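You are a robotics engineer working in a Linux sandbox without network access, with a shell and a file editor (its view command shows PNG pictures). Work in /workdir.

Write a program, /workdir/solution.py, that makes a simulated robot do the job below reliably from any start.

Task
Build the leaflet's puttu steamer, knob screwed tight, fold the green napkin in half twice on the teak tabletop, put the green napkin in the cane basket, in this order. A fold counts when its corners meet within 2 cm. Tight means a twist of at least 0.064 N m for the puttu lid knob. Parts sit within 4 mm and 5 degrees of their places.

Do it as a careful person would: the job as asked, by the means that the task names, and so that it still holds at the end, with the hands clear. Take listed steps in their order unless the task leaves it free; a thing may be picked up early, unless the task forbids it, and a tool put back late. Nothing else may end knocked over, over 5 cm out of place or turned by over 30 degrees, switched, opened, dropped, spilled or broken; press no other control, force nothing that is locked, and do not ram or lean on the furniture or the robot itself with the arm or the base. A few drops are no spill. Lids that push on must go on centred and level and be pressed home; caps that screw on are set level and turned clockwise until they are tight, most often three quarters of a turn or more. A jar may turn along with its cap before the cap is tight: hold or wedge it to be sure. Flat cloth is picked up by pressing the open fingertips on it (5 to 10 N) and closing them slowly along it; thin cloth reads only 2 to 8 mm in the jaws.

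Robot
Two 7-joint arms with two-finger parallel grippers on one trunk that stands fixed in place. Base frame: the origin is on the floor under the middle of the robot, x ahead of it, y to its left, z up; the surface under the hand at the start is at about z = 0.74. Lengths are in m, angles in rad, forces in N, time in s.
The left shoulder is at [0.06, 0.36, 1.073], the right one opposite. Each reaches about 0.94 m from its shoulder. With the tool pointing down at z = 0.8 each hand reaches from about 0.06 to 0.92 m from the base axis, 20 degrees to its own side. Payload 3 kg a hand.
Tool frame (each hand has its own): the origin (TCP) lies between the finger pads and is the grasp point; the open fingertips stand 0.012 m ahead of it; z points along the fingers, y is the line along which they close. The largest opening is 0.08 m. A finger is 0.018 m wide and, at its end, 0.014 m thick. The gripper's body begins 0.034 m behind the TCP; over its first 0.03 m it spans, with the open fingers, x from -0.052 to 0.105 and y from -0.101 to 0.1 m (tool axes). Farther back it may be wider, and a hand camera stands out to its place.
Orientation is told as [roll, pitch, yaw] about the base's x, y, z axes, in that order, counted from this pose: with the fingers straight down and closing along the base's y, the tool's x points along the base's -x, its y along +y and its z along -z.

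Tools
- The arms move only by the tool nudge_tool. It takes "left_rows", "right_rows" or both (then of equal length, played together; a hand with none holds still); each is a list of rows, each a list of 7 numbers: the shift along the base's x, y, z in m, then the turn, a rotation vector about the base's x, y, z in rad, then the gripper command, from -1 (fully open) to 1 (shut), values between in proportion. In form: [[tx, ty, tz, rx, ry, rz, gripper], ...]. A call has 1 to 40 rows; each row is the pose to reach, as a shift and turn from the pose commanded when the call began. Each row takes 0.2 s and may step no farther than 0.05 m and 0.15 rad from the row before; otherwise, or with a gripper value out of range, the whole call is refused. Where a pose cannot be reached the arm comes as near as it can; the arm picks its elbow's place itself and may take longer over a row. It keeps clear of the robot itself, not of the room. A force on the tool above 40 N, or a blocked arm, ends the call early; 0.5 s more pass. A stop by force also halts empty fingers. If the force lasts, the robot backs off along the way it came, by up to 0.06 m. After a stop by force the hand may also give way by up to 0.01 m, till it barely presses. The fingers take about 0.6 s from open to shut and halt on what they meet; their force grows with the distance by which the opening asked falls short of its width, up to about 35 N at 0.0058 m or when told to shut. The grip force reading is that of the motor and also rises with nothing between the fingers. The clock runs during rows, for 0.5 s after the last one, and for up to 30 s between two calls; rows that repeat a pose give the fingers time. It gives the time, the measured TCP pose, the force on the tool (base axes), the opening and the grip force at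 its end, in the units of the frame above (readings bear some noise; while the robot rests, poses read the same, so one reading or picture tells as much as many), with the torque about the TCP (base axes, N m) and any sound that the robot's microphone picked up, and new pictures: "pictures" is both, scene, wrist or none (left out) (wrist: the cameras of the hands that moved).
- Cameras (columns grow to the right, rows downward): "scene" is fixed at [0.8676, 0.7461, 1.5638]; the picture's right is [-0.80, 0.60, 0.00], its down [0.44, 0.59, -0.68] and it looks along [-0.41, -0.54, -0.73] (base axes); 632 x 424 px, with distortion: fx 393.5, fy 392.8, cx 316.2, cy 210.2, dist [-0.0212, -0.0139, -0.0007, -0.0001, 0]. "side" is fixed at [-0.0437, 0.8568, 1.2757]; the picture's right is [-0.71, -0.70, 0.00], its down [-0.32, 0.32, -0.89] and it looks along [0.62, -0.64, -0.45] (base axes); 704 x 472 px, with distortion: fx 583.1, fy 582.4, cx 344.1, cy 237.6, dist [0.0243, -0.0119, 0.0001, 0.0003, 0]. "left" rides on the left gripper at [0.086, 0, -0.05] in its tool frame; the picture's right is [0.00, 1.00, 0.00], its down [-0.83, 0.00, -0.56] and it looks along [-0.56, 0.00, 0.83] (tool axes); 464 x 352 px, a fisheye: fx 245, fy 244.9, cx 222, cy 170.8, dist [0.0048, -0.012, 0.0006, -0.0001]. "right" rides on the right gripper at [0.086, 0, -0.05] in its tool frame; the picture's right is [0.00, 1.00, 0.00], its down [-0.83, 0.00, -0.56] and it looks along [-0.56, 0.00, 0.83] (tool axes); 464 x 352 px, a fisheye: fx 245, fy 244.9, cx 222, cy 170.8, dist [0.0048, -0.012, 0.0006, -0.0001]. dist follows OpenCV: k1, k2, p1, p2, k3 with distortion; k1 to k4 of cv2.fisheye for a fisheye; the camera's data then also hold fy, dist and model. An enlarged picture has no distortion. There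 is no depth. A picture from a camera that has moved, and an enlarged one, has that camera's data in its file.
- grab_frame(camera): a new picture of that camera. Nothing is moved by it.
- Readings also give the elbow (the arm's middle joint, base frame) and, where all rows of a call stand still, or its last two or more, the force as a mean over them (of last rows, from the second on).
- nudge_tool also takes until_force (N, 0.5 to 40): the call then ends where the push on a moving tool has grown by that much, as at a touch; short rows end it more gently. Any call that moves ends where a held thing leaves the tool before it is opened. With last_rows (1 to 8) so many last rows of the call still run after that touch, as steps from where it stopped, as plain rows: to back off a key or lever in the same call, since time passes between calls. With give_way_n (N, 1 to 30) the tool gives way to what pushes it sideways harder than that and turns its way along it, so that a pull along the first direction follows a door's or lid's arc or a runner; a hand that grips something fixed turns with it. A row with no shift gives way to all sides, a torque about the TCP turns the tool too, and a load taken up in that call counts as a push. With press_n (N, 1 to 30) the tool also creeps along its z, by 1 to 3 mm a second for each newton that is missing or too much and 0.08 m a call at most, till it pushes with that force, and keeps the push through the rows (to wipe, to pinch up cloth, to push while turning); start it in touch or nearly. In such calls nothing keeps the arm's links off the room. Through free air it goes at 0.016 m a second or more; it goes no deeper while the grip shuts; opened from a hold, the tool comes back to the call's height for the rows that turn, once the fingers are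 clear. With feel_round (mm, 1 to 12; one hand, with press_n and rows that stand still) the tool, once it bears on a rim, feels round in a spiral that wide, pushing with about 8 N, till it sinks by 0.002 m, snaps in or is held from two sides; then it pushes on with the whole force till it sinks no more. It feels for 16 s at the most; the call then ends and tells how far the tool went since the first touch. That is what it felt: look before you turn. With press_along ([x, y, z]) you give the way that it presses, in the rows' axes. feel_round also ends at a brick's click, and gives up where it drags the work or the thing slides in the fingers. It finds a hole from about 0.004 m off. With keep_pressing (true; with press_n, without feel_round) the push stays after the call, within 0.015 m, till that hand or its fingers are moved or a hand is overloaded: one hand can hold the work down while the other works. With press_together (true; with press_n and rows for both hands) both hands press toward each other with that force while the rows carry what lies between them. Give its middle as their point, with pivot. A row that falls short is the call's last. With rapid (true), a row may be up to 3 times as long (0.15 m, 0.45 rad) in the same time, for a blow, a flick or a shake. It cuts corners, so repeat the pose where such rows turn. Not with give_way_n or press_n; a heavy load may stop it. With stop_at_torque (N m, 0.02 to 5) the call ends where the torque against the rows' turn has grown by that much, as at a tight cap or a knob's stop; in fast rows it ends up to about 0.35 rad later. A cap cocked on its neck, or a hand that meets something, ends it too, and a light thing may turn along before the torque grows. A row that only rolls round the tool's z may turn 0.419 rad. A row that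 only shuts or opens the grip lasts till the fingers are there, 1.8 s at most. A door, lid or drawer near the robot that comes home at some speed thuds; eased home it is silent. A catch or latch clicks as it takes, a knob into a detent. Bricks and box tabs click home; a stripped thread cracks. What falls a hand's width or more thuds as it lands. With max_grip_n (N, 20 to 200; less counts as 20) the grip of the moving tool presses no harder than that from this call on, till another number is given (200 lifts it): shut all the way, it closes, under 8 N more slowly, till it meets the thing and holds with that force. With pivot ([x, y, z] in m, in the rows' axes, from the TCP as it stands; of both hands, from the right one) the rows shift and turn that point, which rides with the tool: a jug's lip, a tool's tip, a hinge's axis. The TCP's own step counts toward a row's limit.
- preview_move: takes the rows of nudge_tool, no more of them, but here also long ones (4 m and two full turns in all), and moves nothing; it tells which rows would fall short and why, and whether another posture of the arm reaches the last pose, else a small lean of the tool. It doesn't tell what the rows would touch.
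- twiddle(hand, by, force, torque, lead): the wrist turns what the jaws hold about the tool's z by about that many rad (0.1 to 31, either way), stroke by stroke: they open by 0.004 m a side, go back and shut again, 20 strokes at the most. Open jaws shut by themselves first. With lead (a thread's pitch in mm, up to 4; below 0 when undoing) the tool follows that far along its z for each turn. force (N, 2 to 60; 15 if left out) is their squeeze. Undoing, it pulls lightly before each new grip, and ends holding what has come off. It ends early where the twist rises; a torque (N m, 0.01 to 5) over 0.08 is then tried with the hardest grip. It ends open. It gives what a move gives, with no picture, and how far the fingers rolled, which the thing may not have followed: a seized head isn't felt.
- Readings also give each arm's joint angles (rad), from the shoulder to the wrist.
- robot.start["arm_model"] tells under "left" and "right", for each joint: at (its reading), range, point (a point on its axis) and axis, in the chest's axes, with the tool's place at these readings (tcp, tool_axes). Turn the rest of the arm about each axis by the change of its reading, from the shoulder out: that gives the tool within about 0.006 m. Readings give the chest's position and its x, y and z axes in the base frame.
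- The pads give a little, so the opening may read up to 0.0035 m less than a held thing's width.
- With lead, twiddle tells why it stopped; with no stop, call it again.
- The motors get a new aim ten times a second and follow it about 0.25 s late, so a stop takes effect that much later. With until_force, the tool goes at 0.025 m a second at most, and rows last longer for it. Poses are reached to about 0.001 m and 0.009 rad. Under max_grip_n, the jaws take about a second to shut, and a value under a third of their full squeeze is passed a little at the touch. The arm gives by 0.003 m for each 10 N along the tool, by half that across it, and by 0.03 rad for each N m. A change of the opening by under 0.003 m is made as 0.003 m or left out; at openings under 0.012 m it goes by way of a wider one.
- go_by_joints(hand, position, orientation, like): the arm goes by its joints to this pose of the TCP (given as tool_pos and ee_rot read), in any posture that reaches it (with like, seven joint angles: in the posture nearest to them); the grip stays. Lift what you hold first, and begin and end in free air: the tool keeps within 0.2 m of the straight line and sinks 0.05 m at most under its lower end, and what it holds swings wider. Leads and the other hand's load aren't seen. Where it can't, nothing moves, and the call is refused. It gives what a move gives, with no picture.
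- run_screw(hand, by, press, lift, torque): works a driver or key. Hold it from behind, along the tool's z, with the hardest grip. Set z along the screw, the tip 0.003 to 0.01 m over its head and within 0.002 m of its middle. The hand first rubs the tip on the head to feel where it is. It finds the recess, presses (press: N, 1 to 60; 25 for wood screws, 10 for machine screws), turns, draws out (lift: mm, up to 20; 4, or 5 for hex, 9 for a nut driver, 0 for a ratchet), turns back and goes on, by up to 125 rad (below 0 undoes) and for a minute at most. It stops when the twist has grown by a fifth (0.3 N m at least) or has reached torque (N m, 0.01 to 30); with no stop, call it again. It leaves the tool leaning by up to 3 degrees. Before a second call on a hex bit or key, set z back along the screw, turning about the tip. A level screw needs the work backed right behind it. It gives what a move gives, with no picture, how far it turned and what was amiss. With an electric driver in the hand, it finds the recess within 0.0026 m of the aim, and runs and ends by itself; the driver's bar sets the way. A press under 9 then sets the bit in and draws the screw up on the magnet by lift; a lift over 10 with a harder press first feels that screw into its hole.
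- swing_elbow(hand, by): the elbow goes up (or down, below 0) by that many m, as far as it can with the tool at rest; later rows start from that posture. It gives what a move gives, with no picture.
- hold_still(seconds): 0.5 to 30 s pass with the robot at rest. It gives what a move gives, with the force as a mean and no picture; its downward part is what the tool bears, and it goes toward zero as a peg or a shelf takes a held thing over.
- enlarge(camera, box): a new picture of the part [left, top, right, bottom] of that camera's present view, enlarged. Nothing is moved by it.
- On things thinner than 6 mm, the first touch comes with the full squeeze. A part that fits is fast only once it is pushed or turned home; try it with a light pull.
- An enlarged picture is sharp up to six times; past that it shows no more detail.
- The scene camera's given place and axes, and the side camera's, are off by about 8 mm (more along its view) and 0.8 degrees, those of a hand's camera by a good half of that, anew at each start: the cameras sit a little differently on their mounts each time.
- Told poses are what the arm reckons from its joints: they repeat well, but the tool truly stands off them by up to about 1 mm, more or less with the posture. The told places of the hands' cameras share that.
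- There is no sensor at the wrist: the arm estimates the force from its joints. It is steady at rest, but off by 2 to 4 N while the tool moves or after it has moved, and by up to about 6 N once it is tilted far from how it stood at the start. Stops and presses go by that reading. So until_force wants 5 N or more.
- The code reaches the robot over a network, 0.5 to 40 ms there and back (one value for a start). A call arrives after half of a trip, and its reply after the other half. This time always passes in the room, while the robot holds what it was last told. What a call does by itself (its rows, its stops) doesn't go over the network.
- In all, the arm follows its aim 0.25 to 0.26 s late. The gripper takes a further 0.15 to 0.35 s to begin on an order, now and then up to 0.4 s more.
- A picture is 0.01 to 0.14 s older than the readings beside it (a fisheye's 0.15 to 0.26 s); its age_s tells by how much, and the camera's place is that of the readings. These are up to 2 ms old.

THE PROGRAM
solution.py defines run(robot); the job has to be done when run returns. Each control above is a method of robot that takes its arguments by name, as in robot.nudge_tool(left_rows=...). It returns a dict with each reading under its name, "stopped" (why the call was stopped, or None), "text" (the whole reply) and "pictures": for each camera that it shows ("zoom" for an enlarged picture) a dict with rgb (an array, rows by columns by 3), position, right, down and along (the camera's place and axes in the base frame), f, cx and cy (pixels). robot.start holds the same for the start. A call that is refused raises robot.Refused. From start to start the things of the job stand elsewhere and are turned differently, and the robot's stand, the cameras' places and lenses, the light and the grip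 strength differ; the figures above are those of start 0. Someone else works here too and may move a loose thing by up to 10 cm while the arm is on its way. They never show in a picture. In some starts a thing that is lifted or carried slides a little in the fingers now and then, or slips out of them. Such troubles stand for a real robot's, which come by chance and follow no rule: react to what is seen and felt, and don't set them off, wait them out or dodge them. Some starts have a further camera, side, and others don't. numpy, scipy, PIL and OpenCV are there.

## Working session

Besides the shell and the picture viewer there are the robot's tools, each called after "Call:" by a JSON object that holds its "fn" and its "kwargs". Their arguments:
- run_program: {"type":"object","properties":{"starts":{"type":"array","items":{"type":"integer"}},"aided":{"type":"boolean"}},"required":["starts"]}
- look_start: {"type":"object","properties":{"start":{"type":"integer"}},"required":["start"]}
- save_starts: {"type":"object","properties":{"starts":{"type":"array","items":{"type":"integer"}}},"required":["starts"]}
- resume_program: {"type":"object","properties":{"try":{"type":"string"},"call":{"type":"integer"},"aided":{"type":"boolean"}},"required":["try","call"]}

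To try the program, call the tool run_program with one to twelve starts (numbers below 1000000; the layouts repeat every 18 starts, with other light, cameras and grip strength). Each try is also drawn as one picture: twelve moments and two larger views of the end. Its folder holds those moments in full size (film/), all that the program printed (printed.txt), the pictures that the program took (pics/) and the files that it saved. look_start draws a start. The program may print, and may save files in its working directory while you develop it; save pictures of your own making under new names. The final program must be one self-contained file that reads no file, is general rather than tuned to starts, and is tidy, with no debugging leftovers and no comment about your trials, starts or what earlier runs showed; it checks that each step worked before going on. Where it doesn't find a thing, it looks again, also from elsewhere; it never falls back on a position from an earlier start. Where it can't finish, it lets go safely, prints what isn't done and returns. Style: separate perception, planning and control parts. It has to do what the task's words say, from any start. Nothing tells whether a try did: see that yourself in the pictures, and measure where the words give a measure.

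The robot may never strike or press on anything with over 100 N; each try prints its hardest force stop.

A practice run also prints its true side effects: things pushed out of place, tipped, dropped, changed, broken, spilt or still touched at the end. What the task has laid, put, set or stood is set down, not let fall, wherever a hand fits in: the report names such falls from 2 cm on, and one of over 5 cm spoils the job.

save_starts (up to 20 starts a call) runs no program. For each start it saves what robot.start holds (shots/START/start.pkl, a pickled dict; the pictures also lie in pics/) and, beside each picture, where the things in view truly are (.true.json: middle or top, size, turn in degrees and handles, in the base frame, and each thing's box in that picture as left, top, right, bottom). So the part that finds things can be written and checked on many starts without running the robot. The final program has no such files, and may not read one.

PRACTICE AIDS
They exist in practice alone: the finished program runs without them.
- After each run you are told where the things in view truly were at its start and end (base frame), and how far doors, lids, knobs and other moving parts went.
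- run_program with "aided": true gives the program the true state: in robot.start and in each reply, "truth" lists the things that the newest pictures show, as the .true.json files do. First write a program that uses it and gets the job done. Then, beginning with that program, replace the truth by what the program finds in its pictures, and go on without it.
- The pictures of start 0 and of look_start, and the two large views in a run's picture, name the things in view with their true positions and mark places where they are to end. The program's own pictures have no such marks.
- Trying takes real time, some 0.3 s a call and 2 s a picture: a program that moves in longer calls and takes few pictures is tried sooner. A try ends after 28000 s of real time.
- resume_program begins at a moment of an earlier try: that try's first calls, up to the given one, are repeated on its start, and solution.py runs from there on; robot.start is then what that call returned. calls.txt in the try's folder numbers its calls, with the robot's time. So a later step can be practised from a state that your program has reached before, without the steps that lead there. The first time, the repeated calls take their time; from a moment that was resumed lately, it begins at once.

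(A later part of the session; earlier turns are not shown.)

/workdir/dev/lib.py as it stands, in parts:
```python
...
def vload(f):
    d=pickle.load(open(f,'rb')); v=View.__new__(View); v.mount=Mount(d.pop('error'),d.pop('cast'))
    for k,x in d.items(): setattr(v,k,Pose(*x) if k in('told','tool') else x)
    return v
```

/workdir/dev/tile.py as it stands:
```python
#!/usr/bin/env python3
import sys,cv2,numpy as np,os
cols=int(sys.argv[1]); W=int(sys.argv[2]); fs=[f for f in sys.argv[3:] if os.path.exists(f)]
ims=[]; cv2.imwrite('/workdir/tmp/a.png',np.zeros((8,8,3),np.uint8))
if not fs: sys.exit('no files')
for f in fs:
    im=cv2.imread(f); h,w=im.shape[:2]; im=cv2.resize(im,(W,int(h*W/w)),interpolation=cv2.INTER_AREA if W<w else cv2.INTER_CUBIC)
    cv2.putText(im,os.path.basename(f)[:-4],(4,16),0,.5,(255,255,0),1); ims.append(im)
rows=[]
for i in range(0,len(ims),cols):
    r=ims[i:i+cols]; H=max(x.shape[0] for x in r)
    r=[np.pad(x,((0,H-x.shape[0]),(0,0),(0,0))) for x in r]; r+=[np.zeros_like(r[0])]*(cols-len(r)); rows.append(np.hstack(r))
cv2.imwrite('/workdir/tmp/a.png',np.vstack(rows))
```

Call:
{"fn": "run_program", "kwargs": {"starts": [116,120,121,125,113,117,118,111,112,109,123,124], "aided": true}}

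```text
start 116: the program ran to its end; ended at 294 s after 199 calls; force stops 0; side effects: none; picture: runs/044_start116/film.png
truly, at the start (base frame, m): puttu pot middle [0.539, 0.408, 0.799], turned 170.0 degrees; steam nozzle middle [0.406, 0.358, 0.77], turned -66.0 degrees; sieve disc middle [0.698, 0.37, 0.764], turned -85.0 degrees; puttu cup lid middle [0.602, 0.603, 0.77], turned 164.0 degrees; puttu cup middle [0.448, 0.68, 0.764], turned 42.0 degrees; puttu lid knob middle [0.757, 0.571, 0.749], turned 129.0 degrees; green napkin middle [0.622, 0.183, 0.762], its own corners [[0.646, 0.171, 0.741], [0.645, 0.279, 0.741], [0.575, 0.255, 0.759], [0.611, 0.043, 0.741]], 21% lying open; teak tabletop top [0.735, 0.153, 0.74], turned -90.0 degrees; cane basket top [0.519, -0.169, 0.745], turned -86.0 degrees; yellow prep board middle [0.535, 0.496, 0.745], turned -91.0 degrees; cane basket middle [0.519, -0.169, 0.757], turned -86.0 degrees
truly, at the end (base frame, m): puttu pot middle [0.438, 0.825, 0.789], turned 163.0 degrees; steam nozzle middle [0.438, 0.825, 0.853], turned -7.0 degrees; sieve disc middle [0.698, 0.37, 0.764], turned -85.0 degrees; puttu cup lid middle [0.602, 0.603, 0.77], turned 164.0 degrees; puttu cup middle [0.384, 0.743, 0.764], turned 91.0 degrees; puttu lid knob middle [0.757, 0.571, 0.749], turned 129.0 degrees; green napkin middle [0.622, 0.183, 0.762], its own corners [[0.646, 0.171, 0.741], [0.645, 0.279, 0.741], [0.575, 0.255, 0.759], [0.611, 0.043, 0.741]], 21% lying open; teak tabletop top [0.735, 0.153, 0.74], turned -90.0 degrees; cane basket top [0.519, -0.169, 0.745], turned -86.0 degrees; cane basket middle [0.519, -0.169, 0.757], turned -86.0 degrees
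Building the steamer: the fingers ran into something on the way to the pot.
Building the steamer: the cup is nowhere to be seen.

start 120: the program ran to its end; ended at 344 s after 227 calls; force stops 0; side effects: puttu knob is still touched; picture: runs/044_start120/film.png
truly, at the start (base frame, m): puttu pot middle [0.471, 0.278, 0.799], turned 174.0 degrees; steam nozzle middle [0.28, 0.29, 0.772], turned -165.0 degrees; sieve disc middle [0.613, 0.264, 0.761], turned -156.0 degrees; puttu cup lid middle [0.592, 0.365, 0.77], turned -89.0 degrees; puttu cup middle [0.4, 0.495, 0.781], turned -113.0 degrees; puttu lid knob middle [0.264, 0.491, 0.754], turned 38.0 degrees; green napkin middle [0.526, 0.031, 0.764], its own corners [[0.553, 0.036, 0.741], [0.48, 0.116, 0.745], [0.478, 0.103, 0.751], [0.563, -0.118, 0.741]], 23% lying open; teak tabletop top [0.635, 0.053, 0.74], turned -90.0 degrees; cane basket top [0.431, -0.327, 0.745], turned -90.0 degrees; yellow prep board middle [0.445, 0.402, 0.745], turned -90.0 degrees; puttu steamer leaflet middle [0.805, 0.445, 0.873], turned -81.0 degrees
truly, at the end (base frame, m): puttu pot middle [0.499, 0.736, 0.789], turned 159.0 degrees; steam nozzle middle [0.501, 0.735, 0.853], turned -179.0 degrees; sieve disc middle [0.5, 0.735, 0.894], turned -125.0 degrees; puttu cup lid middle [0.5, 0.735, 0.933], turned -89.0 degrees; puttu cup middle [0.494, 0.711, 0.888], turned -106.0 degrees; puttu lid knob middle [0.263, 0.492, 0.754], turned 38.0 degrees; green napkin middle [0.526, 0.031, 0.764], its own corners [[0.553, 0.036, 0.741], [0.48, 0.116, 0.745], [0.478, 0.103, 0.751], [0.563, -0.118, 0.741]], 23% lying open; teak tabletop top [0.635, 0.053, 0.74], turned -90.0 degrees; cane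 basket top [0.431, -0.327, 0.745], turned -90.0 degrees; yellow prep board middle [0.445, 0.402, 0.745], turned -90.0 degrees; cane basket middle [0.431, -0.327, 0.757], turned -90.0 degrees
Taking the knob: there is no way to carry the knob to its place.
Building the steamer: there is no way to carry the knob to its place.

start 121: the program ran to its end; ended at 515 s after 321 calls; force stops 0; side effects: none; picture: runs/044_start121/film.png
truly, at the start (base frame, m): puttu pot middle [0.502, 0.342, 0.799], turned 16.0 degrees; steam nozzle middle [0.346, 0.318, 0.772], turned -47.0 degrees; sieve disc middle [0.624, 0.39, 0.764], turned -156.0 degrees; puttu cup lid middle [0.618, 0.549, 0.77], turned -38.0 degrees; puttu cup middle [0.325, 0.561, 0.781], turned 98.0 degrees; puttu lid knob middle [0.395, 0.593, 0.752], turned 5.0 degrees; green napkin middle [0.551, 0.118, 0.766], its own corners [[0.583, 0.115, 0.741], [0.551, 0.223, 0.741], [0.504, 0.175, 0.768], [0.573, -0.034, 0.746]], 19% lying open; teak tabletop top [0.685, 0.103, 0.74], turned -90.0 degrees; cane basket top [0.469, -0.217, 0.745], turned -103.0 degrees; yellow prep board middle [0.496, 0.442, 0.745], turned -88.0 degrees; cane basket middle [0.469, -0.217, 0.757], turned -103.0 degrees
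truly, at the end (base frame, m): puttu pot middle [0.511, 0.774, 0.789], turned 12.0 degrees; steam nozzle middle [0.512, 0.774, 0.853], turned -91.0 degrees; sieve disc middle [0.513, 0.773, 0.894], turned 159.0 degrees; puttu cup lid middle [0.512, 0.773, 0.933], turned 41.0 degrees; puttu cup middle [0.518, 0.798, 0.888], turned 76.0 degrees; puttu lid knob middle [0.512, 0.773, 0.953], turned 64.0 degrees; green napkin middle [0.551, 0.118, 0.766], its own corners [[0.583, 0.115, 0.741], [0.551, 0.223, 0.741], [0.504, 0.175, 0.768], [0.573, -0.034, 0.746]], 19% lying open; teak tabletop top [0.685, 0.103, 0.74], turned -90.0 degrees; cane basket top [0.469, -0.217, 0.745], turned -103.0 degrees; cane basket middle [0.469, -0.217, 0.757], turned -103.0 degrees

start 125: the program ran to its end; ended at 300 s after 186 calls; force stops 0; side effects: puttu nozzle is still touched; picture: runs/044_start125/film.png
truly, at the start (base frame, m): puttu pot middle [0.486, 0.387, 0.799], turned 114.0 degrees; steam nozzle middle [0.317, 0.36, 0.769], turned 177.0 degrees; sieve disc middle [0.602, 0.468, 0.764], turned 158.0 degrees; puttu cup lid middle [0.555, 0.597, 0.77], turned 130.0 degrees; puttu cup middle [0.392, 0.681, 0.764], turned 27.0 degrees; puttu lid knob middle [0.281, 0.462, 0.759], turned -101.0 degrees; green napkin middle [0.512, 0.13, 0.758], its own corners [[0.518, 0.119, 0.744], [0.53, 0.22, 0.741], [0.464, 0.174, 0.745], [0.554, -0.022, 0.741]], 26% lying open; teak tabletop top [0.635, 0.153, 0.74], turned -90.0 degrees; cane basket top [0.415, -0.217, 0.745], turned -89.0 degrees; yellow prep board middle [0.445, 0.502, 0.745], turned -90.0 degrees; cane basket middle [0.415, -0.217, 0.757], turned -89.0 degrees; puttu steamer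 leaflet middle [0.757, 0.584, 0.873], turned -87.0 degrees
truly, at the end (base frame, m): puttu pot middle [0.509, 0.823, 0.789], turned 126.0 degrees; steam nozzle middle [0.45, 0.449, 0.772], turned -141.0 degrees; sieve disc middle [0.602, 0.468, 0.764], turned 158.0 degrees; puttu cup lid middle [0.555, 0.597, 0.77], turned 130.0 degrees; puttu cup middle [0.392, 0.681, 0.764], turned 27.0 degrees; puttu lid knob middle [0.281, 0.462, 0.759], turned -101.0 degrees; green napkin middle [0.512, 0.13, 0.758], its own corners [[0.518, 0.119, 0.744], [0.53, 0.22, 0.741], [0.464, 0.174, 0.745], [0.554, -0.022, 0.741]], 26% lying open; teak tabletop top [0.635, 0.153, 0.74], turned -90.0 degrees; cane basket top [0.415, -0.217, 0.745], turned -89.0 degrees; yellow prep board middle [0.445, 0.502, 0.745], turned -90.0 degrees; puttu steamer leaflet middle [0.757, 0.584, 0.873], turned -87.0 degrees; cane basket middle [0.415, -0.217, 0.757], turned -89.0 degrees
Building the steamer: the nozzle came to rest 7 mm off the height of its seat.
Building the steamer: the nozzle came to rest 6 mm off the height of its seat.

start 113: the program ran to its end; ended at 618 s after 394 calls; force stops 0; side effects: none; picture: runs/044_start113/film.png
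truly, at the start (base frame, m): puttu pot middle [0.574, 0.43, 0.799], turned 26.0 degrees; steam nozzle middle [0.416, 0.428, 0.772], turned 41.0 degrees; sieve disc middle [0.715, 0.513, 0.764], turned -10.0 degrees; puttu cup lid middle [0.68, 0.638, 0.77], turned -54.0 degrees; puttu cup middle [0.506, 0.624, 0.781], turned 26.0 degrees; puttu lid knob middle [0.445, 0.527, 0.759], turned 91.0 degrees; green napkin middle [0.624, 0.117, 0.765], its own corners [[0.627, 0.114, 0.741], [0.631, 0.213, 0.741], [0.575, 0.183, 0.768], [0.641, -0.019, 0.797]], 18% lying open; teak tabletop top [0.785, 0.153, 0.74], turned -90.0 degrees; cane basket top [0.651, -0.132, 0.745], turned -106.0 degrees; cane basket middle [0.651, -0.132, 0.757], turned -106.0 degrees; yellow prep board middle [0.58, 0.518, 0.745], turned -89.0 degrees
truly, at the end (base frame, m): puttu pot middle [0.488, 0.808, 0.789], turned 24.0 degrees; steam nozzle middle [0.49, 0.808, 0.853], turned -136.0 degrees; sieve disc middle [0.491, 0.809, 0.894], turned 172.0 degrees; puttu cup lid middle [0.489, 0.808, 0.933], turned 43.0 degrees; puttu cup middle [0.469, 0.795, 0.888], turned -149.0 degrees; puttu lid knob middle [0.489, 0.808, 0.953], turned 127.0 degrees; green napkin middle [0.624, 0.117, 0.765], its own corners [[0.627, 0.114, 0.741], [0.631, 0.213, 0.741], [0.575, 0.183, 0.768], [0.641, -0.019, 0.797]], 18% lying open; teak tabletop top [0.785, 0.153, 0.74], turned -90.0 degrees; cane basket top [0.651, -0.132, 0.745], turned -106.0 degrees
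Building the steamer: the nozzle came to rest 5 mm off the height of its seat.
Taking the nozzle: the nozzle is not in the fingers.

start 117: the program ran to its end; ended at 564 s after 358 calls; force stops 0; side effects: none; picture: runs/044_start117/film.png
truly, at the start (base frame, m): puttu pot middle [0.572, 0.367, 0.799], turned 49.0 degrees; steam nozzle middle [0.427, 0.366, 0.772], turned 94.0 degrees; sieve disc middle [0.71, 0.441, 0.764], turned 108.0 degrees; puttu cup lid middle [0.626, 0.565, 0.77], turned -162.0 degrees; puttu cup middle [0.486, 0.523, 0.781], turned -176.0 degrees; puttu lid knob middle [0.378, 0.434, 0.759], turned -135.0 degrees; green napkin middle [0.516, 0.07, 0.76], its own corners [[0.542, 0.069, 0.741], [0.519, 0.167, 0.741], [0.463, 0.122, 0.759], [0.549, -0.071, 0.741]], 21% lying open; teak tabletop top [0.735, 0.103, 0.74], turned -90.0 degrees; cane basket top [0.532, -0.24, 0.745], turned -88.0 degrees; yellow prep board middle [0.546, 0.455, 0.745], turned -86.0 degrees; cane basket middle [0.532, -0.24, 0.757], turned -88.0 degrees
truly, at the end (base frame, m): puttu pot middle [0.44, 0.786, 0.789], turned 47.0 degrees; steam nozzle middle [0.44, 0.787, 0.853], turned 60.0 degrees; sieve disc middle [0.44, 0.789, 0.894], turned 75.0 degrees; puttu cup lid middle [0.441, 0.788, 0.933], turned -70.0 degrees; puttu cup middle [0.42, 0.801, 0.888], turned 145.0 degrees; puttu lid knob middle [0.441, 0.788, 0.953], turned 65.0 degrees; green napkin middle [0.516, 0.07, 0.76], its own corners [[0.542, 0.069, 0.741], [0.519, 0.167, 0.741], [0.463, 0.122, 0.759], [0.549, -0.071, 0.741]], 21% lying open; teak tabletop top [0.735, 0.103, 0.74], turned -90.0 degrees; cane basket top [0.532, -0.24, 0.745],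 turned -88.0 degrees; cane basket middle [0.532, -0.24, 0.757], turned -88.0 degrees
Building the steamer: a hand did not get to its place (stopped in row 1 (left hand): the held thing left the tool; the commanded pose is now the measured one).

start 118: the program ran to its end; ended at 469 s after 270 calls; force stops 0; side effects: none; picture: runs/044_start118/film.png
truly, at the start (base frame, m): puttu pot middle [0.513, 0.425, 0.797], turned 69.0 degrees; steam nozzle middle [0.353, 0.476, 0.772], turned 92.0 degrees; sieve disc middle [0.64, 0.482, 0.764], turned 108.0 degrees; puttu cup lid middle [0.557, 0.639, 0.77], turned 67.0 degrees; puttu cup middle [0.414, 0.642, 0.781], turned -179.0 degrees; puttu lid knob middle [0.359, 0.577, 0.759], turned 91.0 degrees; green napkin middle [0.558, 0.179, 0.764], its own corners [[0.585, 0.186, 0.74], [0.536, 0.279, 0.741], [0.504, 0.24, 0.763], [0.581, 0.06, 0.749]], 18% lying open; teak tabletop top [0.685, 0.203, 0.74], turned -90.0 degrees; cane basket top [0.444, -0.135, 0.745], turned -98.0 degrees; yellow prep board middle [0.495, 0.568, 0.745], turned -89.0 degrees; cane basket middle [0.444, -0.135, 0.757], turned -98.0 degrees
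truly, at the end (base frame, m): puttu pot middle [0.389, 0.858, 0.789], turned 86.0 degrees; steam nozzle middle [0.388, 0.857, 0.853], turned -69.0 degrees; sieve disc middle [0.388, 0.857, 0.894], turned -52.0 degrees; puttu cup lid middle [0.387, 0.857, 0.933], turned 148.0 degrees; puttu cup middle [0.411, 0.864, 0.888], turned 18.0 degrees; puttu lid knob middle [0.387, 0.857, 0.953], turned -174.0 degrees; green napkin middle [0.558, 0.179, 0.764], its own corners [[0.585, 0.186, 0.74], [0.536, 0.279, 0.741], [0.504, 0.24, 0.763], [0.581, 0.06, 0.749]], 18% lying open; teak tabletop top [0.685, 0.203, 0.74], turned -90.0 degrees; cane basket top [0.444, -0.135, 0.745], turned -98.0 degrees; cane basket middle [0.444, -0.135, 0.757], turned -98.0 degrees

start 111: the program ran to its end; ended at 476 s after 293 calls; force stops 0; side effects: none; picture: runs/044_start111/film.png
truly, at the start (base frame, m): puttu pot middle [0.482, 0.341, 0.799], turned -89.0 degrees; steam nozzle middle [0.348, 0.291, 0.772], turned -76.0 degrees; sieve disc middle [0.623, 0.361, 0.764], turned 5.0 degrees; puttu cup lid middle [0.543, 0.541, 0.768], turned 137.0 degrees; puttu cup middle [0.367, 0.497, 0.781], turned 173.0 degrees; puttu lid knob middle [0.387, 0.388, 0.759], turned 102.0 degrees; green napkin middle [0.569, 0.015, 0.762], its own corners [[0.592, 0.004, 0.741], [0.597, 0.109, 0.741], [0.552, 0.096, 0.742], [0.497, -0.103, 0.741]], 22% lying open; teak tabletop top [0.685, 0.053, 0.74], turned -90.0 degrees; cane basket top [0.53, -0.283, 0.745], turned -84.0 degrees; yellow prep board middle [0.481, 0.401, 0.745], turned -89.0 degrees; cane basket middle [0.53, -0.283, 0.757], turned -84.0 degrees
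truly, at the end (base frame, m): puttu pot middle [0.403, 0.734, 0.789], turned -93.0 degrees; steam nozzle middle [0.403, 0.733, 0.853], turned 153.0 degrees; sieve disc middle [0.404, 0.733, 0.894], turned -127.0 degrees; puttu cup lid middle [0.402, 0.733, 0.933], turned -168.0 degrees; puttu cup middle [0.42, 0.751, 0.888], turned 46.0 degrees; puttu lid knob middle [0.402, 0.733, 0.953], turned -157.0 degrees; green napkin middle [0.569, 0.015, 0.762], its own corners [[0.592, 0.004, 0.741], [0.597, 0.109, 0.741], [0.552, 0.096, 0.742], [0.497, -0.103, 0.741]], 22% lying open; teak tabletop top [0.685, 0.053, 0.74], turned -90.0 degrees; cane basket top [0.53, -0.283, 0.745], turned -84.0 degrees; cane basket middle [0.53, -0.283, 0.757], turned -84.0 degrees

start 112: the program ran to its end; ended at 712 s after 456 calls; force stops 0; side effects: puttu knob is still touched; picture: runs/044_start112/film.png
truly, at the start (base frame, m): puttu pot middle [0.436, 0.377, 0.799], turned -89.0 degrees; steam nozzle middle [0.293, 0.362, 0.772], turned -133.0 degrees; sieve disc middle [0.595, 0.319, 0.764], turned 137.0 degrees; puttu cup lid middle [0.579, 0.486, 0.77], turned -108.0 degrees; puttu cup middle [0.361, 0.574, 0.781], turned 54.0 degrees; puttu lid knob middle [0.3, 0.446, 0.759], turned 91.0 degrees; green napkin middle [0.431, 0.057, 0.762], its own corners [[0.456, 0.057, 0.741], [0.423, 0.158, 0.741], [0.382, 0.112, 0.771], [0.447, -0.089, 0.741]], 23% lying open; teak tabletop top [0.635, 0.103, 0.74], turned -90.0 degrees; cane basket top [0.417, -0.27, 0.745], turned -77.0 degrees; yellow prep board middle [0.435, 0.437, 0.745], turned -89.0 degrees; puttu steamer leaflet middle [0.785, 0.503, 0.873], turned -97.0 degrees; cane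 basket middle [0.417, -0.27, 0.757], turned -77.0 degrees
truly, at the end (base frame, m): puttu pot middle [0.548, 0.739, 0.789], turned -86.0 degrees; steam nozzle middle [0.548, 0.739, 0.853], turned -150.0 degrees; sieve disc middle [0.548, 0.738, 0.894], turned -178.0 degrees; puttu cup lid middle [0.548, 0.739, 0.933], turned -108.0 degrees; puttu cup middle [0.561, 0.76, 0.888], turned 60.0 degrees; puttu lid knob middle [0.336, 0.669, 0.75], turned 77.0 degrees; green napkin middle [0.431, 0.057, 0.762], its own corners [[0.456, 0.057, 0.741], [0.423, 0.158, 0.741], [0.382, 0.112, 0.771], [0.447, -0.089, 0.741]], 23% lying open; teak tabletop top [0.635, 0.103, 0.74], turned -90.0 degrees; cane basket top [0.417, -0.27, 0.745], turned -77.0 degrees; yellow prep board middle [0.435, 0.437, 0.745], turned -89.0 degrees; cane basket middle [0.417, -0.27, 0.757], turned -77.0 degrees
Building the steamer: the nozzle came to rest 6 mm off the height of its seat.
Taking the sieve: a hand did not get to its place (stopped in row 4 (left hand): the held thing left the tool; the commanded pose is now the measured one).
Taking the knob: a hand did not get to its place (stopped in row 2 (left hand): the held thing left the tool; the commanded pose is now the measured one).
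Taking the knob: a hand did not get to its place (stopped in row 7 (left hand): the held thing left the tool; the commanded pose is now the measured one).
Building the steamer: the knob came to rest 7 mm off the height of its seat.
Taking the knob: a hand did not get to its place (stopped in row 20 (left hand): the held thing left the tool; the commanded pose is now the measured one).
Taking the knob: there is no way to carry the knob to its place.
Building the steamer: there is no way to carry the knob to its place.

start 109: the program ran to its end; ended at 581 s after 361 calls; force stops 0; side effects: none; picture: runs/044_start109/film.png
truly, at the start (base frame, m): puttu pot middle [0.554, 0.429, 0.799], turned -33.0 degrees; steam nozzle middle [0.418, 0.459, 0.772], turned 89.0 degrees; sieve disc middle [0.722, 0.517, 0.761], turned 92.0 degrees; puttu cup lid middle [0.609, 0.65, 0.77], turned -153.0 degrees; puttu cup middle [0.465, 0.613, 0.781], turned 179.0 degrees; puttu lid knob middle [0.409, 0.549, 0.759], turned 89.0 degrees; green napkin middle [0.589, 0.264, 0.764], its own corners [[0.602, 0.25, 0.742], [0.609, 0.36, 0.741], [0.546, 0.336, 0.743], [0.598, 0.119, 0.747]], 18% lying open; teak tabletop top [0.735, 0.203, 0.74], turned -90.0 degrees; cane basket top [0.511, -0.165, 0.745], turned -77.0 degrees; cane basket middle [0.511, -0.165, 0.757], turned -77.0 degrees; yellow prep board middle [0.544, 0.537, 0.745], turned -91.0 degrees
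truly, at the end (base frame, m): puttu pot middle [0.442, 0.85, 0.789], turned -35.0 degrees; steam nozzle middle [0.442, 0.849, 0.853], turned 2.0 degrees; sieve disc middle [0.442, 0.849, 0.894], turned 20.0 degrees; puttu cup lid middle [0.442, 0.848, 0.933], turned -80.0 degrees; puttu cup middle [0.442, 0.873, 0.888], turned 91.0 degrees; puttu lid knob middle [0.442, 0.848, 0.953], turned 166.0 degrees; green napkin middle [0.589, 0.264, 0.764], its own corners [[0.602, 0.25, 0.742], [0.609, 0.36, 0.741], [0.546, 0.336, 0.743], [0.598, 0.119, 0.747]], 18% lying open; teak tabletop top [0.735, 0.203, 0.74], turned -90.0 degrees; cane basket top [0.511, -0.165, 0.745], turned -77.0 degrees; cane basket middle [0.511, -0.165, 0.757], turned -77.0 degrees
Building the steamer: the nozzle came to rest 6 mm off the height of its seat.

start 123: the program ran to its end; ended at 516 s after 316 calls; force stops 0; side effects: none; picture: runs/044_start123/film.png
truly, at the start (base frame, m): puttu pot middle [0.472, 0.388, 0.799], turned 10.0 degrees; steam nozzle middle [0.31, 0.431, 0.772], turned -10.0 degrees; sieve disc middle [0.597, 0.576, 0.764], turned 146.0 degrees; puttu cup lid middle [0.499, 0.593, 0.77], turned 10.0 degrees; puttu cup middle [0.282, 0.604, 0.781], turned 26.0 degrees; puttu lid knob middle [0.519, 0.509, 0.759], turned 87.0 degrees; green napkin middle [0.551, 0.16, 0.759], its own corners [[0.571, 0.157, 0.741], [0.549, 0.264, 0.741], [0.488, 0.208, 0.754], [0.574, 0.016, 0.741]], 23% lying open; teak tabletop top [0.635, 0.153, 0.74], turned -90.0 degrees; cane basket top [0.441, -0.157, 0.745], turned -58.0 degrees; yellow prep board middle [0.445, 0.507, 0.745], turned -80.0 degrees; cane basket middle [0.441, -0.157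, 0.757], turned -58.0 degrees
truly, at the end (base frame, m): puttu pot middle [0.423, 0.827, 0.789], turned 9.0 degrees; steam nozzle middle [0.423, 0.827, 0.853], turned -88.0 degrees; sieve disc middle [0.423, 0.828, 0.894], turned 68.0 degrees; puttu cup lid middle [0.423, 0.826, 0.933], turned 90.0 degrees; puttu cup middle [0.436, 0.806, 0.888], turned -58.0 degrees; puttu lid knob middle [0.423, 0.826, 0.953], turned -163.0 degrees; green napkin middle [0.551, 0.16, 0.759], its own corners [[0.571, 0.157, 0.741], [0.549, 0.264, 0.741], [0.488, 0.208, 0.754], [0.574, 0.016, 0.741]], 23% lying open; teak tabletop top [0.635, 0.153, 0.74], turned -90.0 degrees; cane basket top [0.441, -0.157, 0.745], turned -58.0 degrees; cane basket middle [0.441, -0.157, 0.757], turned -58.0 degrees

start 124: the program ran to its end; ended at 632 s after 385 calls; force stops 0; side effects: none; picture: runs/044_start124/film.png
truly, at the start (base frame, m): puttu pot middle [0.469, 0.363, 0.799], turned 178.0 degrees; steam nozzle middle [0.337, 0.349, 0.772], turned -133.0 degrees; sieve disc middle [0.649, 0.443, 0.764], turned 110.0 degrees; puttu cup lid middle [0.576, 0.571, 0.77], turned 149.0 degrees; puttu cup middle [0.404, 0.566, 0.781], turned -74.0 degrees; puttu lid knob middle [0.32, 0.468, 0.759], turned -145.0 degrees; green napkin middle [0.502, 0.124, 0.765], its own corners [[0.527, 0.111, 0.741], [0.502, 0.224, 0.741], [0.442, 0.183, 0.774], [0.534, -0.045, 0.743]], 21% lying open; teak tabletop top [0.685, 0.103, 0.74], turned -90.0 degrees; cane basket top [0.502, -0.266, 0.745], turned -87.0 degrees; yellow prep board middle [0.489, 0.456, 0.745], turned -87.0 degrees
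truly, at the end (base frame, m): puttu pot middle [0.503, 0.785, 0.789], turned 173.0 degrees; steam nozzle middle [0.504, 0.784, 0.853], turned -179.0 degrees; sieve disc middle [0.504, 0.784, 0.894], turned 63.0 degrees; puttu cup lid middle [0.503, 0.785, 0.933], turned -134.0 degrees; puttu cup middle [0.496, 0.761, 0.888], turned -108.0 degrees; puttu lid knob middle [0.503, 0.785, 0.953], turned 3.0 degrees; green napkin middle [0.502, 0.124, 0.765], its own corners [[0.527, 0.111, 0.741], [0.502, 0.224, 0.741], [0.442, 0.183, 0.774], [0.534, -0.045, 0.743]], 21% lying open; teak tabletop top [0.685, 0.103, 0.74], turned -90.0 degrees; cane basket top [0.502, -0.266, 0.745], turned -87.0 degrees; cane basket middle [0.502, -0.266, 0.757], turned -87.0 degrees
Taking the knob: a hand did not get to its place (out of reach).
```

```bash
cd /workdir; f(){ grep -v "^   survey\|stopped in row.*changed by\|  on \|^  File\|^    [a-z_]\|^  *[~^]" runs/044_start$1/log.txt | cut -c1-150; }; echo 116; f 116; echo 125; f 125; for s in 113 112 109; do echo $s; f $s | grep -B14 "off the height" | head -15; done
```

```text
116
mount [-1.9722  1.2081  7.5525 -6.3322  6.2312 -5.7197] front 0.338
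   inspect v4-5 #21 t31.9 pot err [ 1.  -1.3 -0.4] tilt 1/0 true [0.539, 0.408, 0.799] 170.0
   close pot pitch 0.0 0.0384 0.038
   lower pot h 16.3 dxy [0.7 0.4] w 0.0384 F [1.1 1.  5.7]
   held pot err [ 0.7 -1.8  0.3] tilt 0/0 true [0.438, 0.826, 0.805] 170.0
PRINT Building the steamer: the fingers ran into something on the way to the pot.
   inspect v6-7 #47 t71.7 pot err [ 0.  -0.4 -3.9] tilt 2/0 true [0.423, 0.82, 0.789] 167.0
   close pot pitch 0.0 0.0378 0.038
   lower pot h -0.1 dxy [0.1 0.7] w 0.0382 F [0.6 1.9 4. ]
   held pot err [ 0.2  0.4 -0.1] tilt 0/0 true [0.438, 0.824, 0.789] 166.0
   close pot pitch 0.0 0.0387 0.038
   close pot pitch 0.0 0.0386 0.038
   inspect v8-9 #84 t135.0 nozzle err [ 0.4 -1.4 -1.2] tilt 17/18 true [0.406, 0.358, 0.77] -66.0
   close nozzle pitch 0.0 0.017 0.017
   lower nozzle h -1.0 dxy [ 0.6 -0.8] w 0.0172 F [-2.2  0.6  5. ]
   held nozzle err [ 0.6 -1.  -1. ] tilt 0/0 true [0.468, 0.424, 0.772] -7.0
   inspect v10-11 #106 t162.4 nozzle err [ 0.7 -1.2 -1. ] tilt 0/0 true [0.468, 0.424, 0.772] -7.0
   close nozzle pitch 0.0 0.0173 0.017
   close nozzle pitch 0.0 0.0173 0.017
   lower nozzle h -0.6 dxy [0.1 0.2] w 0.0173 F [-0.7 -1.9  5.8]
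   held nozzle err [-0.7  0.  -0.6] tilt 0/0 true [0.439, 0.825, 0.853] -7.0
ADDED nozzle #125 t 191.0 real 285 foot [0.4382 0.8248 0.74  ]
PRINT Building the steamer: the cup is nowhere to be seen.
Traceback (most recent call last):
<run_path>.StepFailed: the cup is nowhere to be seen

During handling of the above exception, another exception occurred:

Traceback (most recent call last):
<run_path>.StepFailed: the cup is nowhere to be seen

end t 294.4 real 424
125
mount [-0.2385 -2.05    4.1318  1.545   3.2978 -1.4558] front 0.24000000000000002
   inspect v4-5 #21 t31.9 pot err [-1.3 -5.1 -0.4] tilt 2/0 true [0.486, 0.387, 0.799] 114.0
   close pot pitch 0.0 0.0382 0.038
   lower pot h 0.6 dxy [-0.3  1. ] w 0.0382 F [-3.3  0.6  6.5]
   held pot err [ 0.5 -5.4 -0.4] tilt 0/2 true [0.509, 0.825, 0.79] 114.0
   close pot pitch 0.0 0.0374 0.038
   close pot pitch 0.0 0.0381 0.038
   inspect v6-7 #58 t105.3 nozzle err [-1.1 -2.7  1. ] tilt 17/16 true [0.317, 0.36, 0.769] 177.0
   close nozzle pitch -0.3 0.0174 0.017
   lower nozzle h 1.0 dxy [-0.2 -0.2] w 0.0173 F [ 0.3 -0.4  4.2]
   held nozzle err [-0.2 -0.5  1. ] tilt 0/0 true [0.45, 0.449, 0.772] -138.0
   inspect v8-9 #81 t133.9 nozzle err [-1.2 -2.6  0.1] tilt 0/0 true [0.45, 0.449, 0.772] -138.0
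   close nozzle pitch 0.0 0.0169 0.017
   close nozzle pitch 0.0 0.0169 0.017
   lower nozzle h 7.5 dxy [ 0.3 -0.1] w 0.0169 F [-2.2 -1.6  4.5]
   held nozzle err [ 0.5 -0.7  0.5] tilt 0/0 true [0.51, 0.821, 0.86] -139.0
PRINT Building the steamer: the nozzle came to rest 7 mm off the height of its seat.
   lower nozzle h 0.8 dxy [ 0.5 -0.5] w 0.0169 F [-1.5 -1.1  7.1]
   held nozzle err [-0.4 -0.7  0.8] tilt 0/0 true [0.451, 0.449, 0.772] -138.0
   inspect v10-11 #118 t188.5 pot err [-0.  -1.1 -1.6] tilt 1/0 true [0.508, 0.825, 0.789] 117.0
   inspect v12-13 #124 t193.9 pot err [ 0.9 -2.3 -1.5] tilt 0/0 true [0.508, 0.825, 0.789] 117.0
   close pot pitch 0.0 0.0379 0.038
   lower pot h -0.9 dxy [0.7 0.5] w 0.0379 F [-0.4  0.1  6.6]
   held pot err [ 0.8 -2.7 -0.9] tilt 0/0 true [0.51, 0.822, 0.789] 117.0
   close pot pitch 0.0 0.0387 0.038
   close pot pitch 0.0 0.0381 0.038
   inspect v14-15 #159 t258.2 nozzle err [-1.  -1.8  0.1] tilt 0/0 true [0.451, 0.449, 0.772] -138.0
   close nozzle pitch 0.0 0.0174 0.017
   close nozzle pitch 0.0 0.0174 0.017
   lower nozzle h 6.4 dxy [-0.1  0.1] w 0.0174 F [-1.4  0.1  5.6]
   held nozzle err [ 1.2 -0.6 -0.6] tilt 0/0 true [0.51, 0.819, 0.86] -138.0
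PRINT Building the steamer: the nozzle came to rest 6 mm off the height of its seat.
  #183 t=294.5 nudge_tool stopped in row 7 (left hand): the held thing left the tool; the commanded pose is now the measured one
Traceback (most recent call last):
<run_path>.StepFailed: the nozzle came to rest 6 mm off the height of its seat

During handling of the above exception, another exception occurred:

Traceback (most recent call last):
<run_path>.StepFailed: the nozzle is not in the fingers

end t 299.9 real 431
113
   close pot pitch 0.0 0.0374 0.038
   lower pot h 0.1 dxy [0.3 0.4] w 0.0374 F [-2.   3.5  4.9]
   held pot err [ 0.1 -2.   0.1] tilt 0/0 true [0.488, 0.809, 0.789] 26.0
   close pot pitch 0.0 0.0374 0.038
   close pot pitch 0.0 0.0374 0.038
   inspect v6-7 #58 t100.2 nozzle err [-1.9 -1.5  0. ] tilt 0/0 true [0.416, 0.428, 0.772] 41.0
   close nozzle pitch 0.0 0.017 0.017
   lower nozzle h -0.1 dxy [ 1. -0.] w 0.017 F [-3.2  1.2  4.2]
   held nozzle err [ 0.1  0.8 -0.1] tilt 0/0 true [0.569, 0.436, 0.772] 42.0
   inspect v8-9 #80 t127.3 nozzle err [-2.5 -0.8  0.4] tilt 0/0 true [0.569, 0.436, 0.772] 42.0
   close nozzle pitch 0.0 0.017 0.017
   close nozzle pitch 0.0 0.017 0.017
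   lower nozzle h 5.4 dxy [-0.3  0.5] w 0.017 F [-2.4  1.4  5.7]
   held nozzle err [ 0.2  0.8 -0.6] tilt 0/2 true [0.488, 0.807, 0.859] 43.0
PRINT Building the steamer: the nozzle came to rest 5 mm off the height of its seat.
112
   close pot pitch 0.0 0.0385 0.038
   lower pot h -0.9 dxy [0.6 0.8] w 0.0385 F [ 0.3 -0.8  5.5]
   held pot err [-0.9  0.4 -0.9] tilt 1/0 true [0.519, 0.768, 0.789] -90.0
   close pot pitch 0.0 0.0389 0.038
   close pot pitch 0.0 0.0389 0.038
   inspect v6-7 #57 t103.3 nozzle err [-2.4  0.3  0.7] tilt 1/0 true [0.293, 0.362, 0.772] -133.0
   close nozzle pitch -0.4 0.0169 0.017
   lower nozzle h -0.3 dxy [ 0.1 -0. ] w 0.0169 F [-0.6 -1.   5.6]
   held nozzle err [-2.8  0.6 -0.3] tilt 0/0 true [0.461, 0.367, 0.772] -148.0
   inspect v8-9 #79 t131.1 nozzle err [-2.3  0.5 -0.2] tilt 0/0 true [0.46, 0.367, 0.772] -148.0
   close nozzle pitch 0.0 0.0169 0.017
   close nozzle pitch 0.0 0.0169 0.017
   lower nozzle h 5.8 dxy [ 0.  -0.2] w 0.0168 F [-2.4 -3.7  6. ]
   held nozzle err [-0.4 -0.5  5.8] tilt 0/0 true [0.52, 0.77, 0.853] -149.0
PRINT Building the steamer: the nozzle came to rest 6 mm off the height of its seat.
109
mount [-3.0182 -1.954   4.1923  1.3563  7.3685 -6.8873] front 0.33999999999999997
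   inspect v4-5 #20 t29.7 pot err [ 4.6  4.1 -0.9] tilt 2/0 true [0.554, 0.429, 0.799] -33.0
   close pot pitch 0.0 0.0372 0.038
   lower pot h -0.5 dxy [-0.4 -0.1] w 0.0372 F [-2.  -2.   5.9]
   held pot err [ 2.6  3.1 -0.5] tilt 0/0 true [0.437, 0.847, 0.789] -33.0
   close pot pitch 0.0 0.037 0.038
   close pot pitch 0.0 0.0382 0.038
   inspect v6-7 #57 t98.0 nozzle err [1.9 2.6 0.2] tilt 1/0 true [0.418, 0.459, 0.772] 89.0
   close nozzle pitch 0.0 0.0171 0.017
   close nozzle pitch 0.0 0.0171 0.017
   lower nozzle h 6.3 dxy [-0.2  0.1] w 0.0171 F [-1.7 -0.8  5.3]
   held nozzle err [0.5 0.9 0.3] tilt 0/2 true [0.439, 0.849, 0.859] 90.0
PRINT Building the steamer: the nozzle came to rest 6 mm off the height of its seat.
```

```bash
cd /workdir && f(){ grep -v "^   survey\|stopped in row.*changed by\|  on \|^  File\|^    [a-z_]\|^  *[~^]" runs/044_start$1/log.txt | cut -c1-170; }; echo 120; f 120 | grep -A12 "ADDED lid"; echo 112; f 112 | grep -A60 "ADDED cup"; echo 117;  f 117 | grep -B6 -A12 PRINT; grep survey runs/044_start116/log.txt; ls runs/044_start116/*.vw
```

```text
120
ADDED lid #210 t 320.8 real 440 foot [0.5007 0.7344 0.74  ]
   inspect v18-20 #219 t330.2 knob err [-1.4  1.4  0.5] tilt 30/32 true [0.264, 0.491, 0.754] 38.0
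   close knob pitch 0.7 0.0224 0.0224
PRINT Taking the knob: there is no way to carry the knob to its place.
PRINT Building the steamer: there is no way to carry the knob to its place.
Traceback (most recent call last):
<run_path>.StepFailed: there is no way to carry the knob to its place

During handling of the above exception, another exception occurred:

Traceback (most recent call last):
<run_path>.StepFailed: there is no way to carry the knob to its place

112
ADDED cup #211 t 338.6 real 448 foot [0.5488 0.7385 0.74  ]
   inspect v18-19 #218 t346.7 sieve err [-2.2  0.6 -0.3] tilt 1/0 true [0.595, 0.319, 0.764] 137.0
   close sieve pitch 0.0 0.012 0.0123
  #225 t=357.4 nudge_tool stopped in row 4 (left hand): the held thing left the tool; the commanded pose is now the measured one
PRINT Taking the sieve: a hand did not get to its place (stopped in row 4 (left hand): the held thing left the tool; the commanded pose is now the measured one).
   inspect v20-21 #234 t366.8 sieve err [-1.6  1.1  0.7] tilt 21/21 true [0.589, 0.297, 0.761] 153.0
   close sieve pitch 0.0 0.012 0.0123
   lower sieve h 0.1 dxy [0.2 0.4] w 0.012 F [-1.5  0.4  5.2]
   held sieve err [-2.8 -0.1  0.1] tilt 0/0 true [0.461, 0.368, 0.764] -178.0
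   inspect v22-23 #254 t395.3 sieve err [-1.9  0.2  0.6] tilt 1/0 true [0.461, 0.368, 0.764] -178.0
   close sieve pitch 0.0 0.012 0.0123
   close sieve pitch 0.0 0.0118 0.0123
   lower sieve h 0.1 dxy [0.8 0.1] w 0.012 F [1.1 0.4 4.3]
   held sieve err [ 0.7 -0.4  0.1] tilt 0/0 true [0.549, 0.739, 0.894] -178.0
ADDED sieve #275 t 428.2 real 573 foot [0.5488 0.7385 0.74  ]
   inspect v24-25 #283 t436.3 lid err [-2.2 -0.4 -0.6] tilt 1/0 true [0.579, 0.486, 0.77] -108.0
   close lid pitch 0.0 0.0147 0.0145
   close lid pitch 0.0 0.0144 0.0145
   lower lid h 1.1 dxy [0.2 0.4] w 0.0147 F [-0.5  0.5  4.5]
   held lid err [-0.  -0.1  1.1] tilt 0/0 true [0.549, 0.739, 0.933] -107.0
ADDED lid #306 t 467.6 real 630 foot [0.5488 0.7385 0.74  ]
   inspect v26-27 #312 t475.4 knob err [-2.9  0.5  0.8] tilt 4/0 true [0.3, 0.446, 0.759] 91.0
   close knob pitch 0.4 0.0223 0.0224
  #319 t=489.6 nudge_tool stopped in row 2 (left hand): the held thing left the tool; the commanded pose is now the measured one
PRINT Taking the knob: a hand did not get to its place (stopped in row 2 (left hand): the held thing left the tool; the commanded pose is now the measured one).
   inspect v28-29 #329 t503.2 knob err [-2.3  0.4  0.6] tilt 2/0 true [0.299, 0.442, 0.759] 94.0
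   close knob pitch 0.4 0.0223 0.0224
  #337 t=518.1 nudge_tool stopped in row 7 (left hand): the held thing left the tool; the commanded pose is now the measured one
PRINT Taking the knob: a hand did not get to its place (stopped in row 7 (left hand): the held thing left the tool; the commanded pose is now the measured one).
   inspect v30-31 #346 t527.7 knob err [-1.5  0.5 -0.2] tilt 15/89 true [0.404, 0.479, 0.762] 106.0
   close knob pitch 0.0 0.0184 0.0224
   close knob pitch 0.0 0.0222 0.0224
   lower knob h 6.3 dxy [-0.3 -0.4] w 0.0222 F [ 1.1 -0.6  5.4]
   held knob err [ 0.6  0.1 -3.2] tilt 1/89 true [0.548, 0.738, 0.965] 105.0
  #365 t=571.7 nudge_tool the left tool went since the first touch: [0.0008, -0.0024, 0.0004]
PRINT Building the steamer: the knob came to rest 7 mm off the height of its seat.
   lower knob h -0.6 dxy [ 0.5 -0.1] w 0.0222 F [ 0.2 -3.   5.8]
   held knob err [ 0.5 -0.5 -3.1] tilt 0/90 true [0.358, 0.668, 0.752] 105.0
   inspect v32-33 #384 t597.3 lid err [-1.2 -0.2 -0.6] tilt 1/0 true [0.549, 0.739, 0.933] -107.0
   close lid pitch 0.0 0.015 0.0145
   close lid pitch 0.0 0.015 0.0145
   inspect v34-35 #404 t624.3 knob err [-1.7  0.8 -1.2] tilt 109/89 true [0.358, 0.667, 0.752] 105.0
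   close knob pitch 1.5 0.0225 0.0224
  #413 t=644.8 nudge_tool stopped in row 20 (left hand): the held thing left the tool; the commanded pose is now the measured one
PRINT Taking the knob: a hand did not get to its place (stopped in row 20 (left hand): the held thing left the tool; the commanded pose is now the measured one).
   inspect v36-38 #425 t661.1 knob err [-2.   0.3  0.9] tilt 73/89 true [0.33, 0.646, 0.752] -148.0
   close knob pitch -0.6 0.0221 0.0224
   lower knob h 1.9 dxy [-0.2 -0.1] w 0.0221 F [-0.8 -0.3  6.1]
   held knob err [-0.2 -0.5  0.1] tilt 11/157 true [0.338, 0.668, 0.753] 76.0
   inspect v39-40 #449 t700.1 knob err [-1.7  0.7  0.2] tilt 167/180 true [0.337, 0.669, 0.749] 77.0
   close knob pitch -2.3 0.0223 0.0224
PRINT Taking the knob: there is no way to carry the knob to its place.
PRINT Building the steamer: there is no way to carry the knob to its place.
Traceback (most recent call last):
<run_path>.StepFailed: there is no way to carry the knob to its place

During handling of the above exception, another exception occurred:

Traceback (most recent call last):
<run_path>.StepFailed: there is no way to carry the knob to its place

117
   held sieve err [-0.2  0.5 -0.1] tilt 0/0 true [0.44, 0.786, 0.894] 109.0
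ADDED sieve #161 t 254.3 real 382 foot [0.4396 0.7861 0.74  ]
   inspect v14-15 #169 t262.7 lid err [-2.3  0.4  0.4] tilt 1/0 true [0.626, 0.565, 0.77] -162.0
   close lid pitch 0.0 0.0146 0.0145
   close lid pitch 0.0 0.0148 0.0145
  #184 t=281.1 nudge_tool stopped in row 1 (left hand): the held thing left the tool; the commanded pose is now the measured one
PRINT Building the steamer: a hand did not get to its place (stopped in row 1 (left hand): the held thing left the tool; the commanded pose is now the measured one).
   inspect v16-17 #193 t290.9 lid err [-1.5  0.7  0.5] tilt 1/0 true [0.623, 0.565, 0.77] -165.0
   inspect v18-19 #199 t298.6 cup err [-1.1 -0.5  1. ] tilt 3/0 true [0.416, 0.787, 0.888] 178.0
   close cup pitch 0.0 0.0382 0.039
   close cup pitch 0.0 0.0382 0.039
   inspect v20-21 #220 t337.7 lid err [-1.5  0.8  0.2] tilt 1/0 true [0.623, 0.565, 0.77] -165.0
   close lid pitch 0.0 0.0148 0.0145
   close lid pitch 0.0 0.015 0.0145
   lower lid h -0.2 dxy [0.4 0.5] w 0.0146 F [-0.2 -1.8  4.9]
   held lid err [-0.1 -0.6 -0.2] tilt 0/0 true [0.441, 0.788, 0.933] -165.0
ADDED lid #244 t 370.2 real 520 foot [0.4405 0.7869 0.74  ]
   inspect v22-23 #253 t381.0 knob err [-1.8 -0.1  0.2] tilt 2/0 true [0.378, 0.434, 0.759] -135.0
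   close knob pitch -0.1 0.0228 0.0224
   survey pot err [ 2.5 -7.  -1.2] tilt 6/0 true [0.539, 0.408, 0.799] 170.0
   survey nozzle err [ 1.4 -1.6 -1.5] tilt 16/18 true [0.406, 0.358, 0.77] -66.0
   survey cup NONE [0.448, 0.68, 0.764]
   survey sieve err [ 1.8 -0.9 -0.7] tilt 2/0 true [0.698, 0.37, 0.764] -85.0
   survey lid err [-0.  -2.1 -2.2] tilt 1/0 true [0.602, 0.603, 0.77] 164.0
   survey knob err [ 0.6 -1.5 -0.5] tilt 12/180 true [0.757, 0.571, 0.749] 129.0
runs/044_start116/v01.vw
runs/044_start116/v02.vw
runs/044_start116/v03.vw
runs/044_start116/v04.vw
runs/044_start116/v05.vw
runs/044_start116/v06.vw
runs/044_start116/v07.vw
runs/044_start116/v08.vw
runs/044_start116/v09.vw
runs/044_start116/v10.vw
runs/044_start116/v11.vw
runs/044_start116/v12.vw
runs/044_start116/v13.vw
runs/044_start116/v14.vw
runs/044_start116/v15.vw
runs/044_start116/v16.vw
runs/044_start116/v17.vw
runs/044_start116/v18.vw
runs/044_start116/v19.vw
runs/044_start116/v20.vw
runs/044_start116/v21.vw
runs/044_start116/v22.vw
runs/044_start116/v23.vw
runs/044_start116/v24.vw
runs/044_start116/v25.vw
runs/044_start116/v26.vw
runs/044_start116/v27.vw
runs/044_start116/v28.vw
runs/044_start116/v29.vw
runs/044_start116/v30.vw
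runs/044_start116/v31.vw
runs/044_start116/v32.vw
runs/044_start116/v33.vw
runs/044_start116/v34.vw
runs/044_start116/v35.vw
```

```bash
cd /workdir && cat dev/t_dry.py; cat dev/fake.py; python3 - <<'E'
import sys; sys.path.insert(0,'dev')
from lib import *
for i in (1,2,3,12,13,14):
    v=vload('runs/044_start116/v%02d.vw'%i); cv2.imwrite('tmp/h%02d.png'%i,v.rgb[:,:,::-1])
E
python3 dev/tile.py 3 500 tmp/h01.png tmp/h02.png tmp/h03.png tmp/h12.png tmp/h13.png tmp/h14.png
```

```text
exec(open('/workdir/dev/lib.py').read()); exec(open('/workdir/dev/fake.py').read())
import traceback
_nudge=Fake.nudge_tool
def nudge(s,**k):
    r=_nudge(s,**k); r['stopped']=None; r['text']='snap'; return r
Fake.nudge_tool=nudge
Builder.is_holding=lambda s:s.grip is not None
def lower(s,goal):
    s.rig.move(BUILDER,goal); q=s.tool@s.grip.tool.inverse(); P=s.grip.part; t=angle_between(q.axis,UP)
    if t>.05:
        c=q@(UP*P.height/2); R=np.eye(3) if t<.7 else turn_onto(q.axis,level(q.axis))@q.R; q=Pose(at_height(c,s.room.floor(c)+.0095+.002*(t>.7))-R@(UP*P.height/2),R)
    s.room.parts[P]=q; return 0.0
Builder.lower=lower
def inspect(s,part,pose):
    middle = np.array([pose @ (UP * part.height / 2)]); distances = 0.16 + part.height / 2 + vec(0, 0.03, 0.07, 0.12)
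    v=s.look_round(middle, .05, distances, (1.15, 1.0, 1.3), 2)
    if len(v)<2: out.append('ONE VIEW')
    if part is KNOB and abs(pose.axis[2])<.3: s.look(middle,.05,distances,(.65,.8),heading(pose.axis) + np.add.outer((0, np.pi), (0, -0.25, 0.25, -0.45, 0.45)).ravel())
    return pose
Pilot.inspect=inspect
Pilot.picture=lambda s,*a:type('V',(),{'told':Pose(s.rig.pose('left')@CAMERA_MOUNT,np.eye(3))})
with_handle=lambda p,q,v:q@frame(np.zeros(3),-1)
_pp=plan_pick
def plan_pick(S,part,pose,j):
    g=_pp(S,part,pose,j); out.append('[%s pitch %.1f left %.1f%s]'%(part.name,g.pitch,g.leftover_tilt,' rim' if g.width<.005 else '')); return g
for n in map(int,sys.argv[1:]):
    out=[]; D=pickle.load(open('tmp/room%d.pkl'%n,'rb')); P=Pilot(Fake(n%18)); R=P.room; R.front,R.ends,R.napkin=D['front'],D['ends'],D['napkin']
    for k in('board','basket','leaflet'): setattr(R,k,Pose(*D[k]))
    R.parts={S:Pose(*D['parts'][S.name]) for S in PARTS}; t=load('runs/027_start%d/s2.pkl'%n).truth['puttu lid knob']
    Rk=turn(toward(-np.pi/2 if n==30 else 1)*np.radians(t['tilt'])); R.parts[KNOB]=Pose(np.array(t['centre'])-Rk@(UP*.0095),Rk)
    B=Builder(P); t0=time.time()
    try: B.build()
    except Exception: traceback.print_exc()
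    print(n,'robot %.0f s cpu %.0f s'%(P.rig.readings['time'],time.time()-t0),'site',B.foot,' '.join(out),flush=True)
# kinematic stand-in for dry runs (needs the solution's names in scope)
import pickle
class Fake:
    class Refused(Exception): pass
    def __init__(s,n):
        s.start=pickle.load(open(f'/workdir/shots/{n}/start.pkl','rb')); s.g=Rig.__new__(Rig); s.r=dict(s.start); s.g.readings=s.r
        chest=Pose(np.array(s.r["chest position"]),np.array(s.r["chest axes"]).T); s.arms={h:ArmModel(s.start['arm_model'][h],chest) for h in HANDS}; s.held=lambda h,o:max(o,.002)
    def put(s,h,q):
        s.r[h+'_tool_pos']=q.p.tolist(); s.r[h+'_ee_rot']=Rotation.from_matrix(q.R@FINGERS_DOWN).as_euler('xyz').tolist(); s.r[h+'_joint angles']=s.arms[h].solve([q])[0][0].tolist()
    def reply(s,dt,stop=None):
        s.r['time']=round(s.r['time']+dt,1); return {k:v for k,v in s.r.items() if k not in('pictures','arm_model','truth')}|{'stopped':stop,'text':'','pictures':s.start['pictures']}
    def nudge_tool(s,**k):
        for h in HANDS:
            if h+'_rows' not in k: continue
            a=np.array(k[h+'_rows']); p=np.r_[np.zeros((1,7)),a]; assert 1<=len(a)<=40 and np.abs(a[:,6]).max()<=1
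            if norm(np.diff(p[:,:3],axis=0)).max()>.05: raise s.Refused('step too long')
            Rs=Rotation.from_rotvec(p[:,3:6])
            if (Rs[1:]*Rs[:-1].inv()).magnitude().max()>(.15 if norm(p[:,:5]).max()>.02 else .23): raise s.Refused('turn too long')
            s.put(h,s.g.pose(h).nudged(a[-1,:6])); s.r[h+'_grip_width']=s.held(h,(1-a[-1,6])*.04)
        return s.reply(.2*len(a)+.5,'stopped in row 1 (left hand): the force on the tool changed by as much as was asked' if 'until_force' in k else None)
    def go_by_joints(s,hand,position,orientation,like):
        s.put(hand,Pose(np.array(position),Rotation.from_euler('xyz',orientation).as_matrix()@FINGERS_DOWN)); return s.reply(2.5)
    def hold_still(s,seconds): return s.reply(seconds+.5)
    def grab_frame(s,camera): return s.reply(0)
    def enlarge(s,camera,box): r=s.reply(0); r['pictures']={'zoom':s.start['pictures'][camera]}; return r
```

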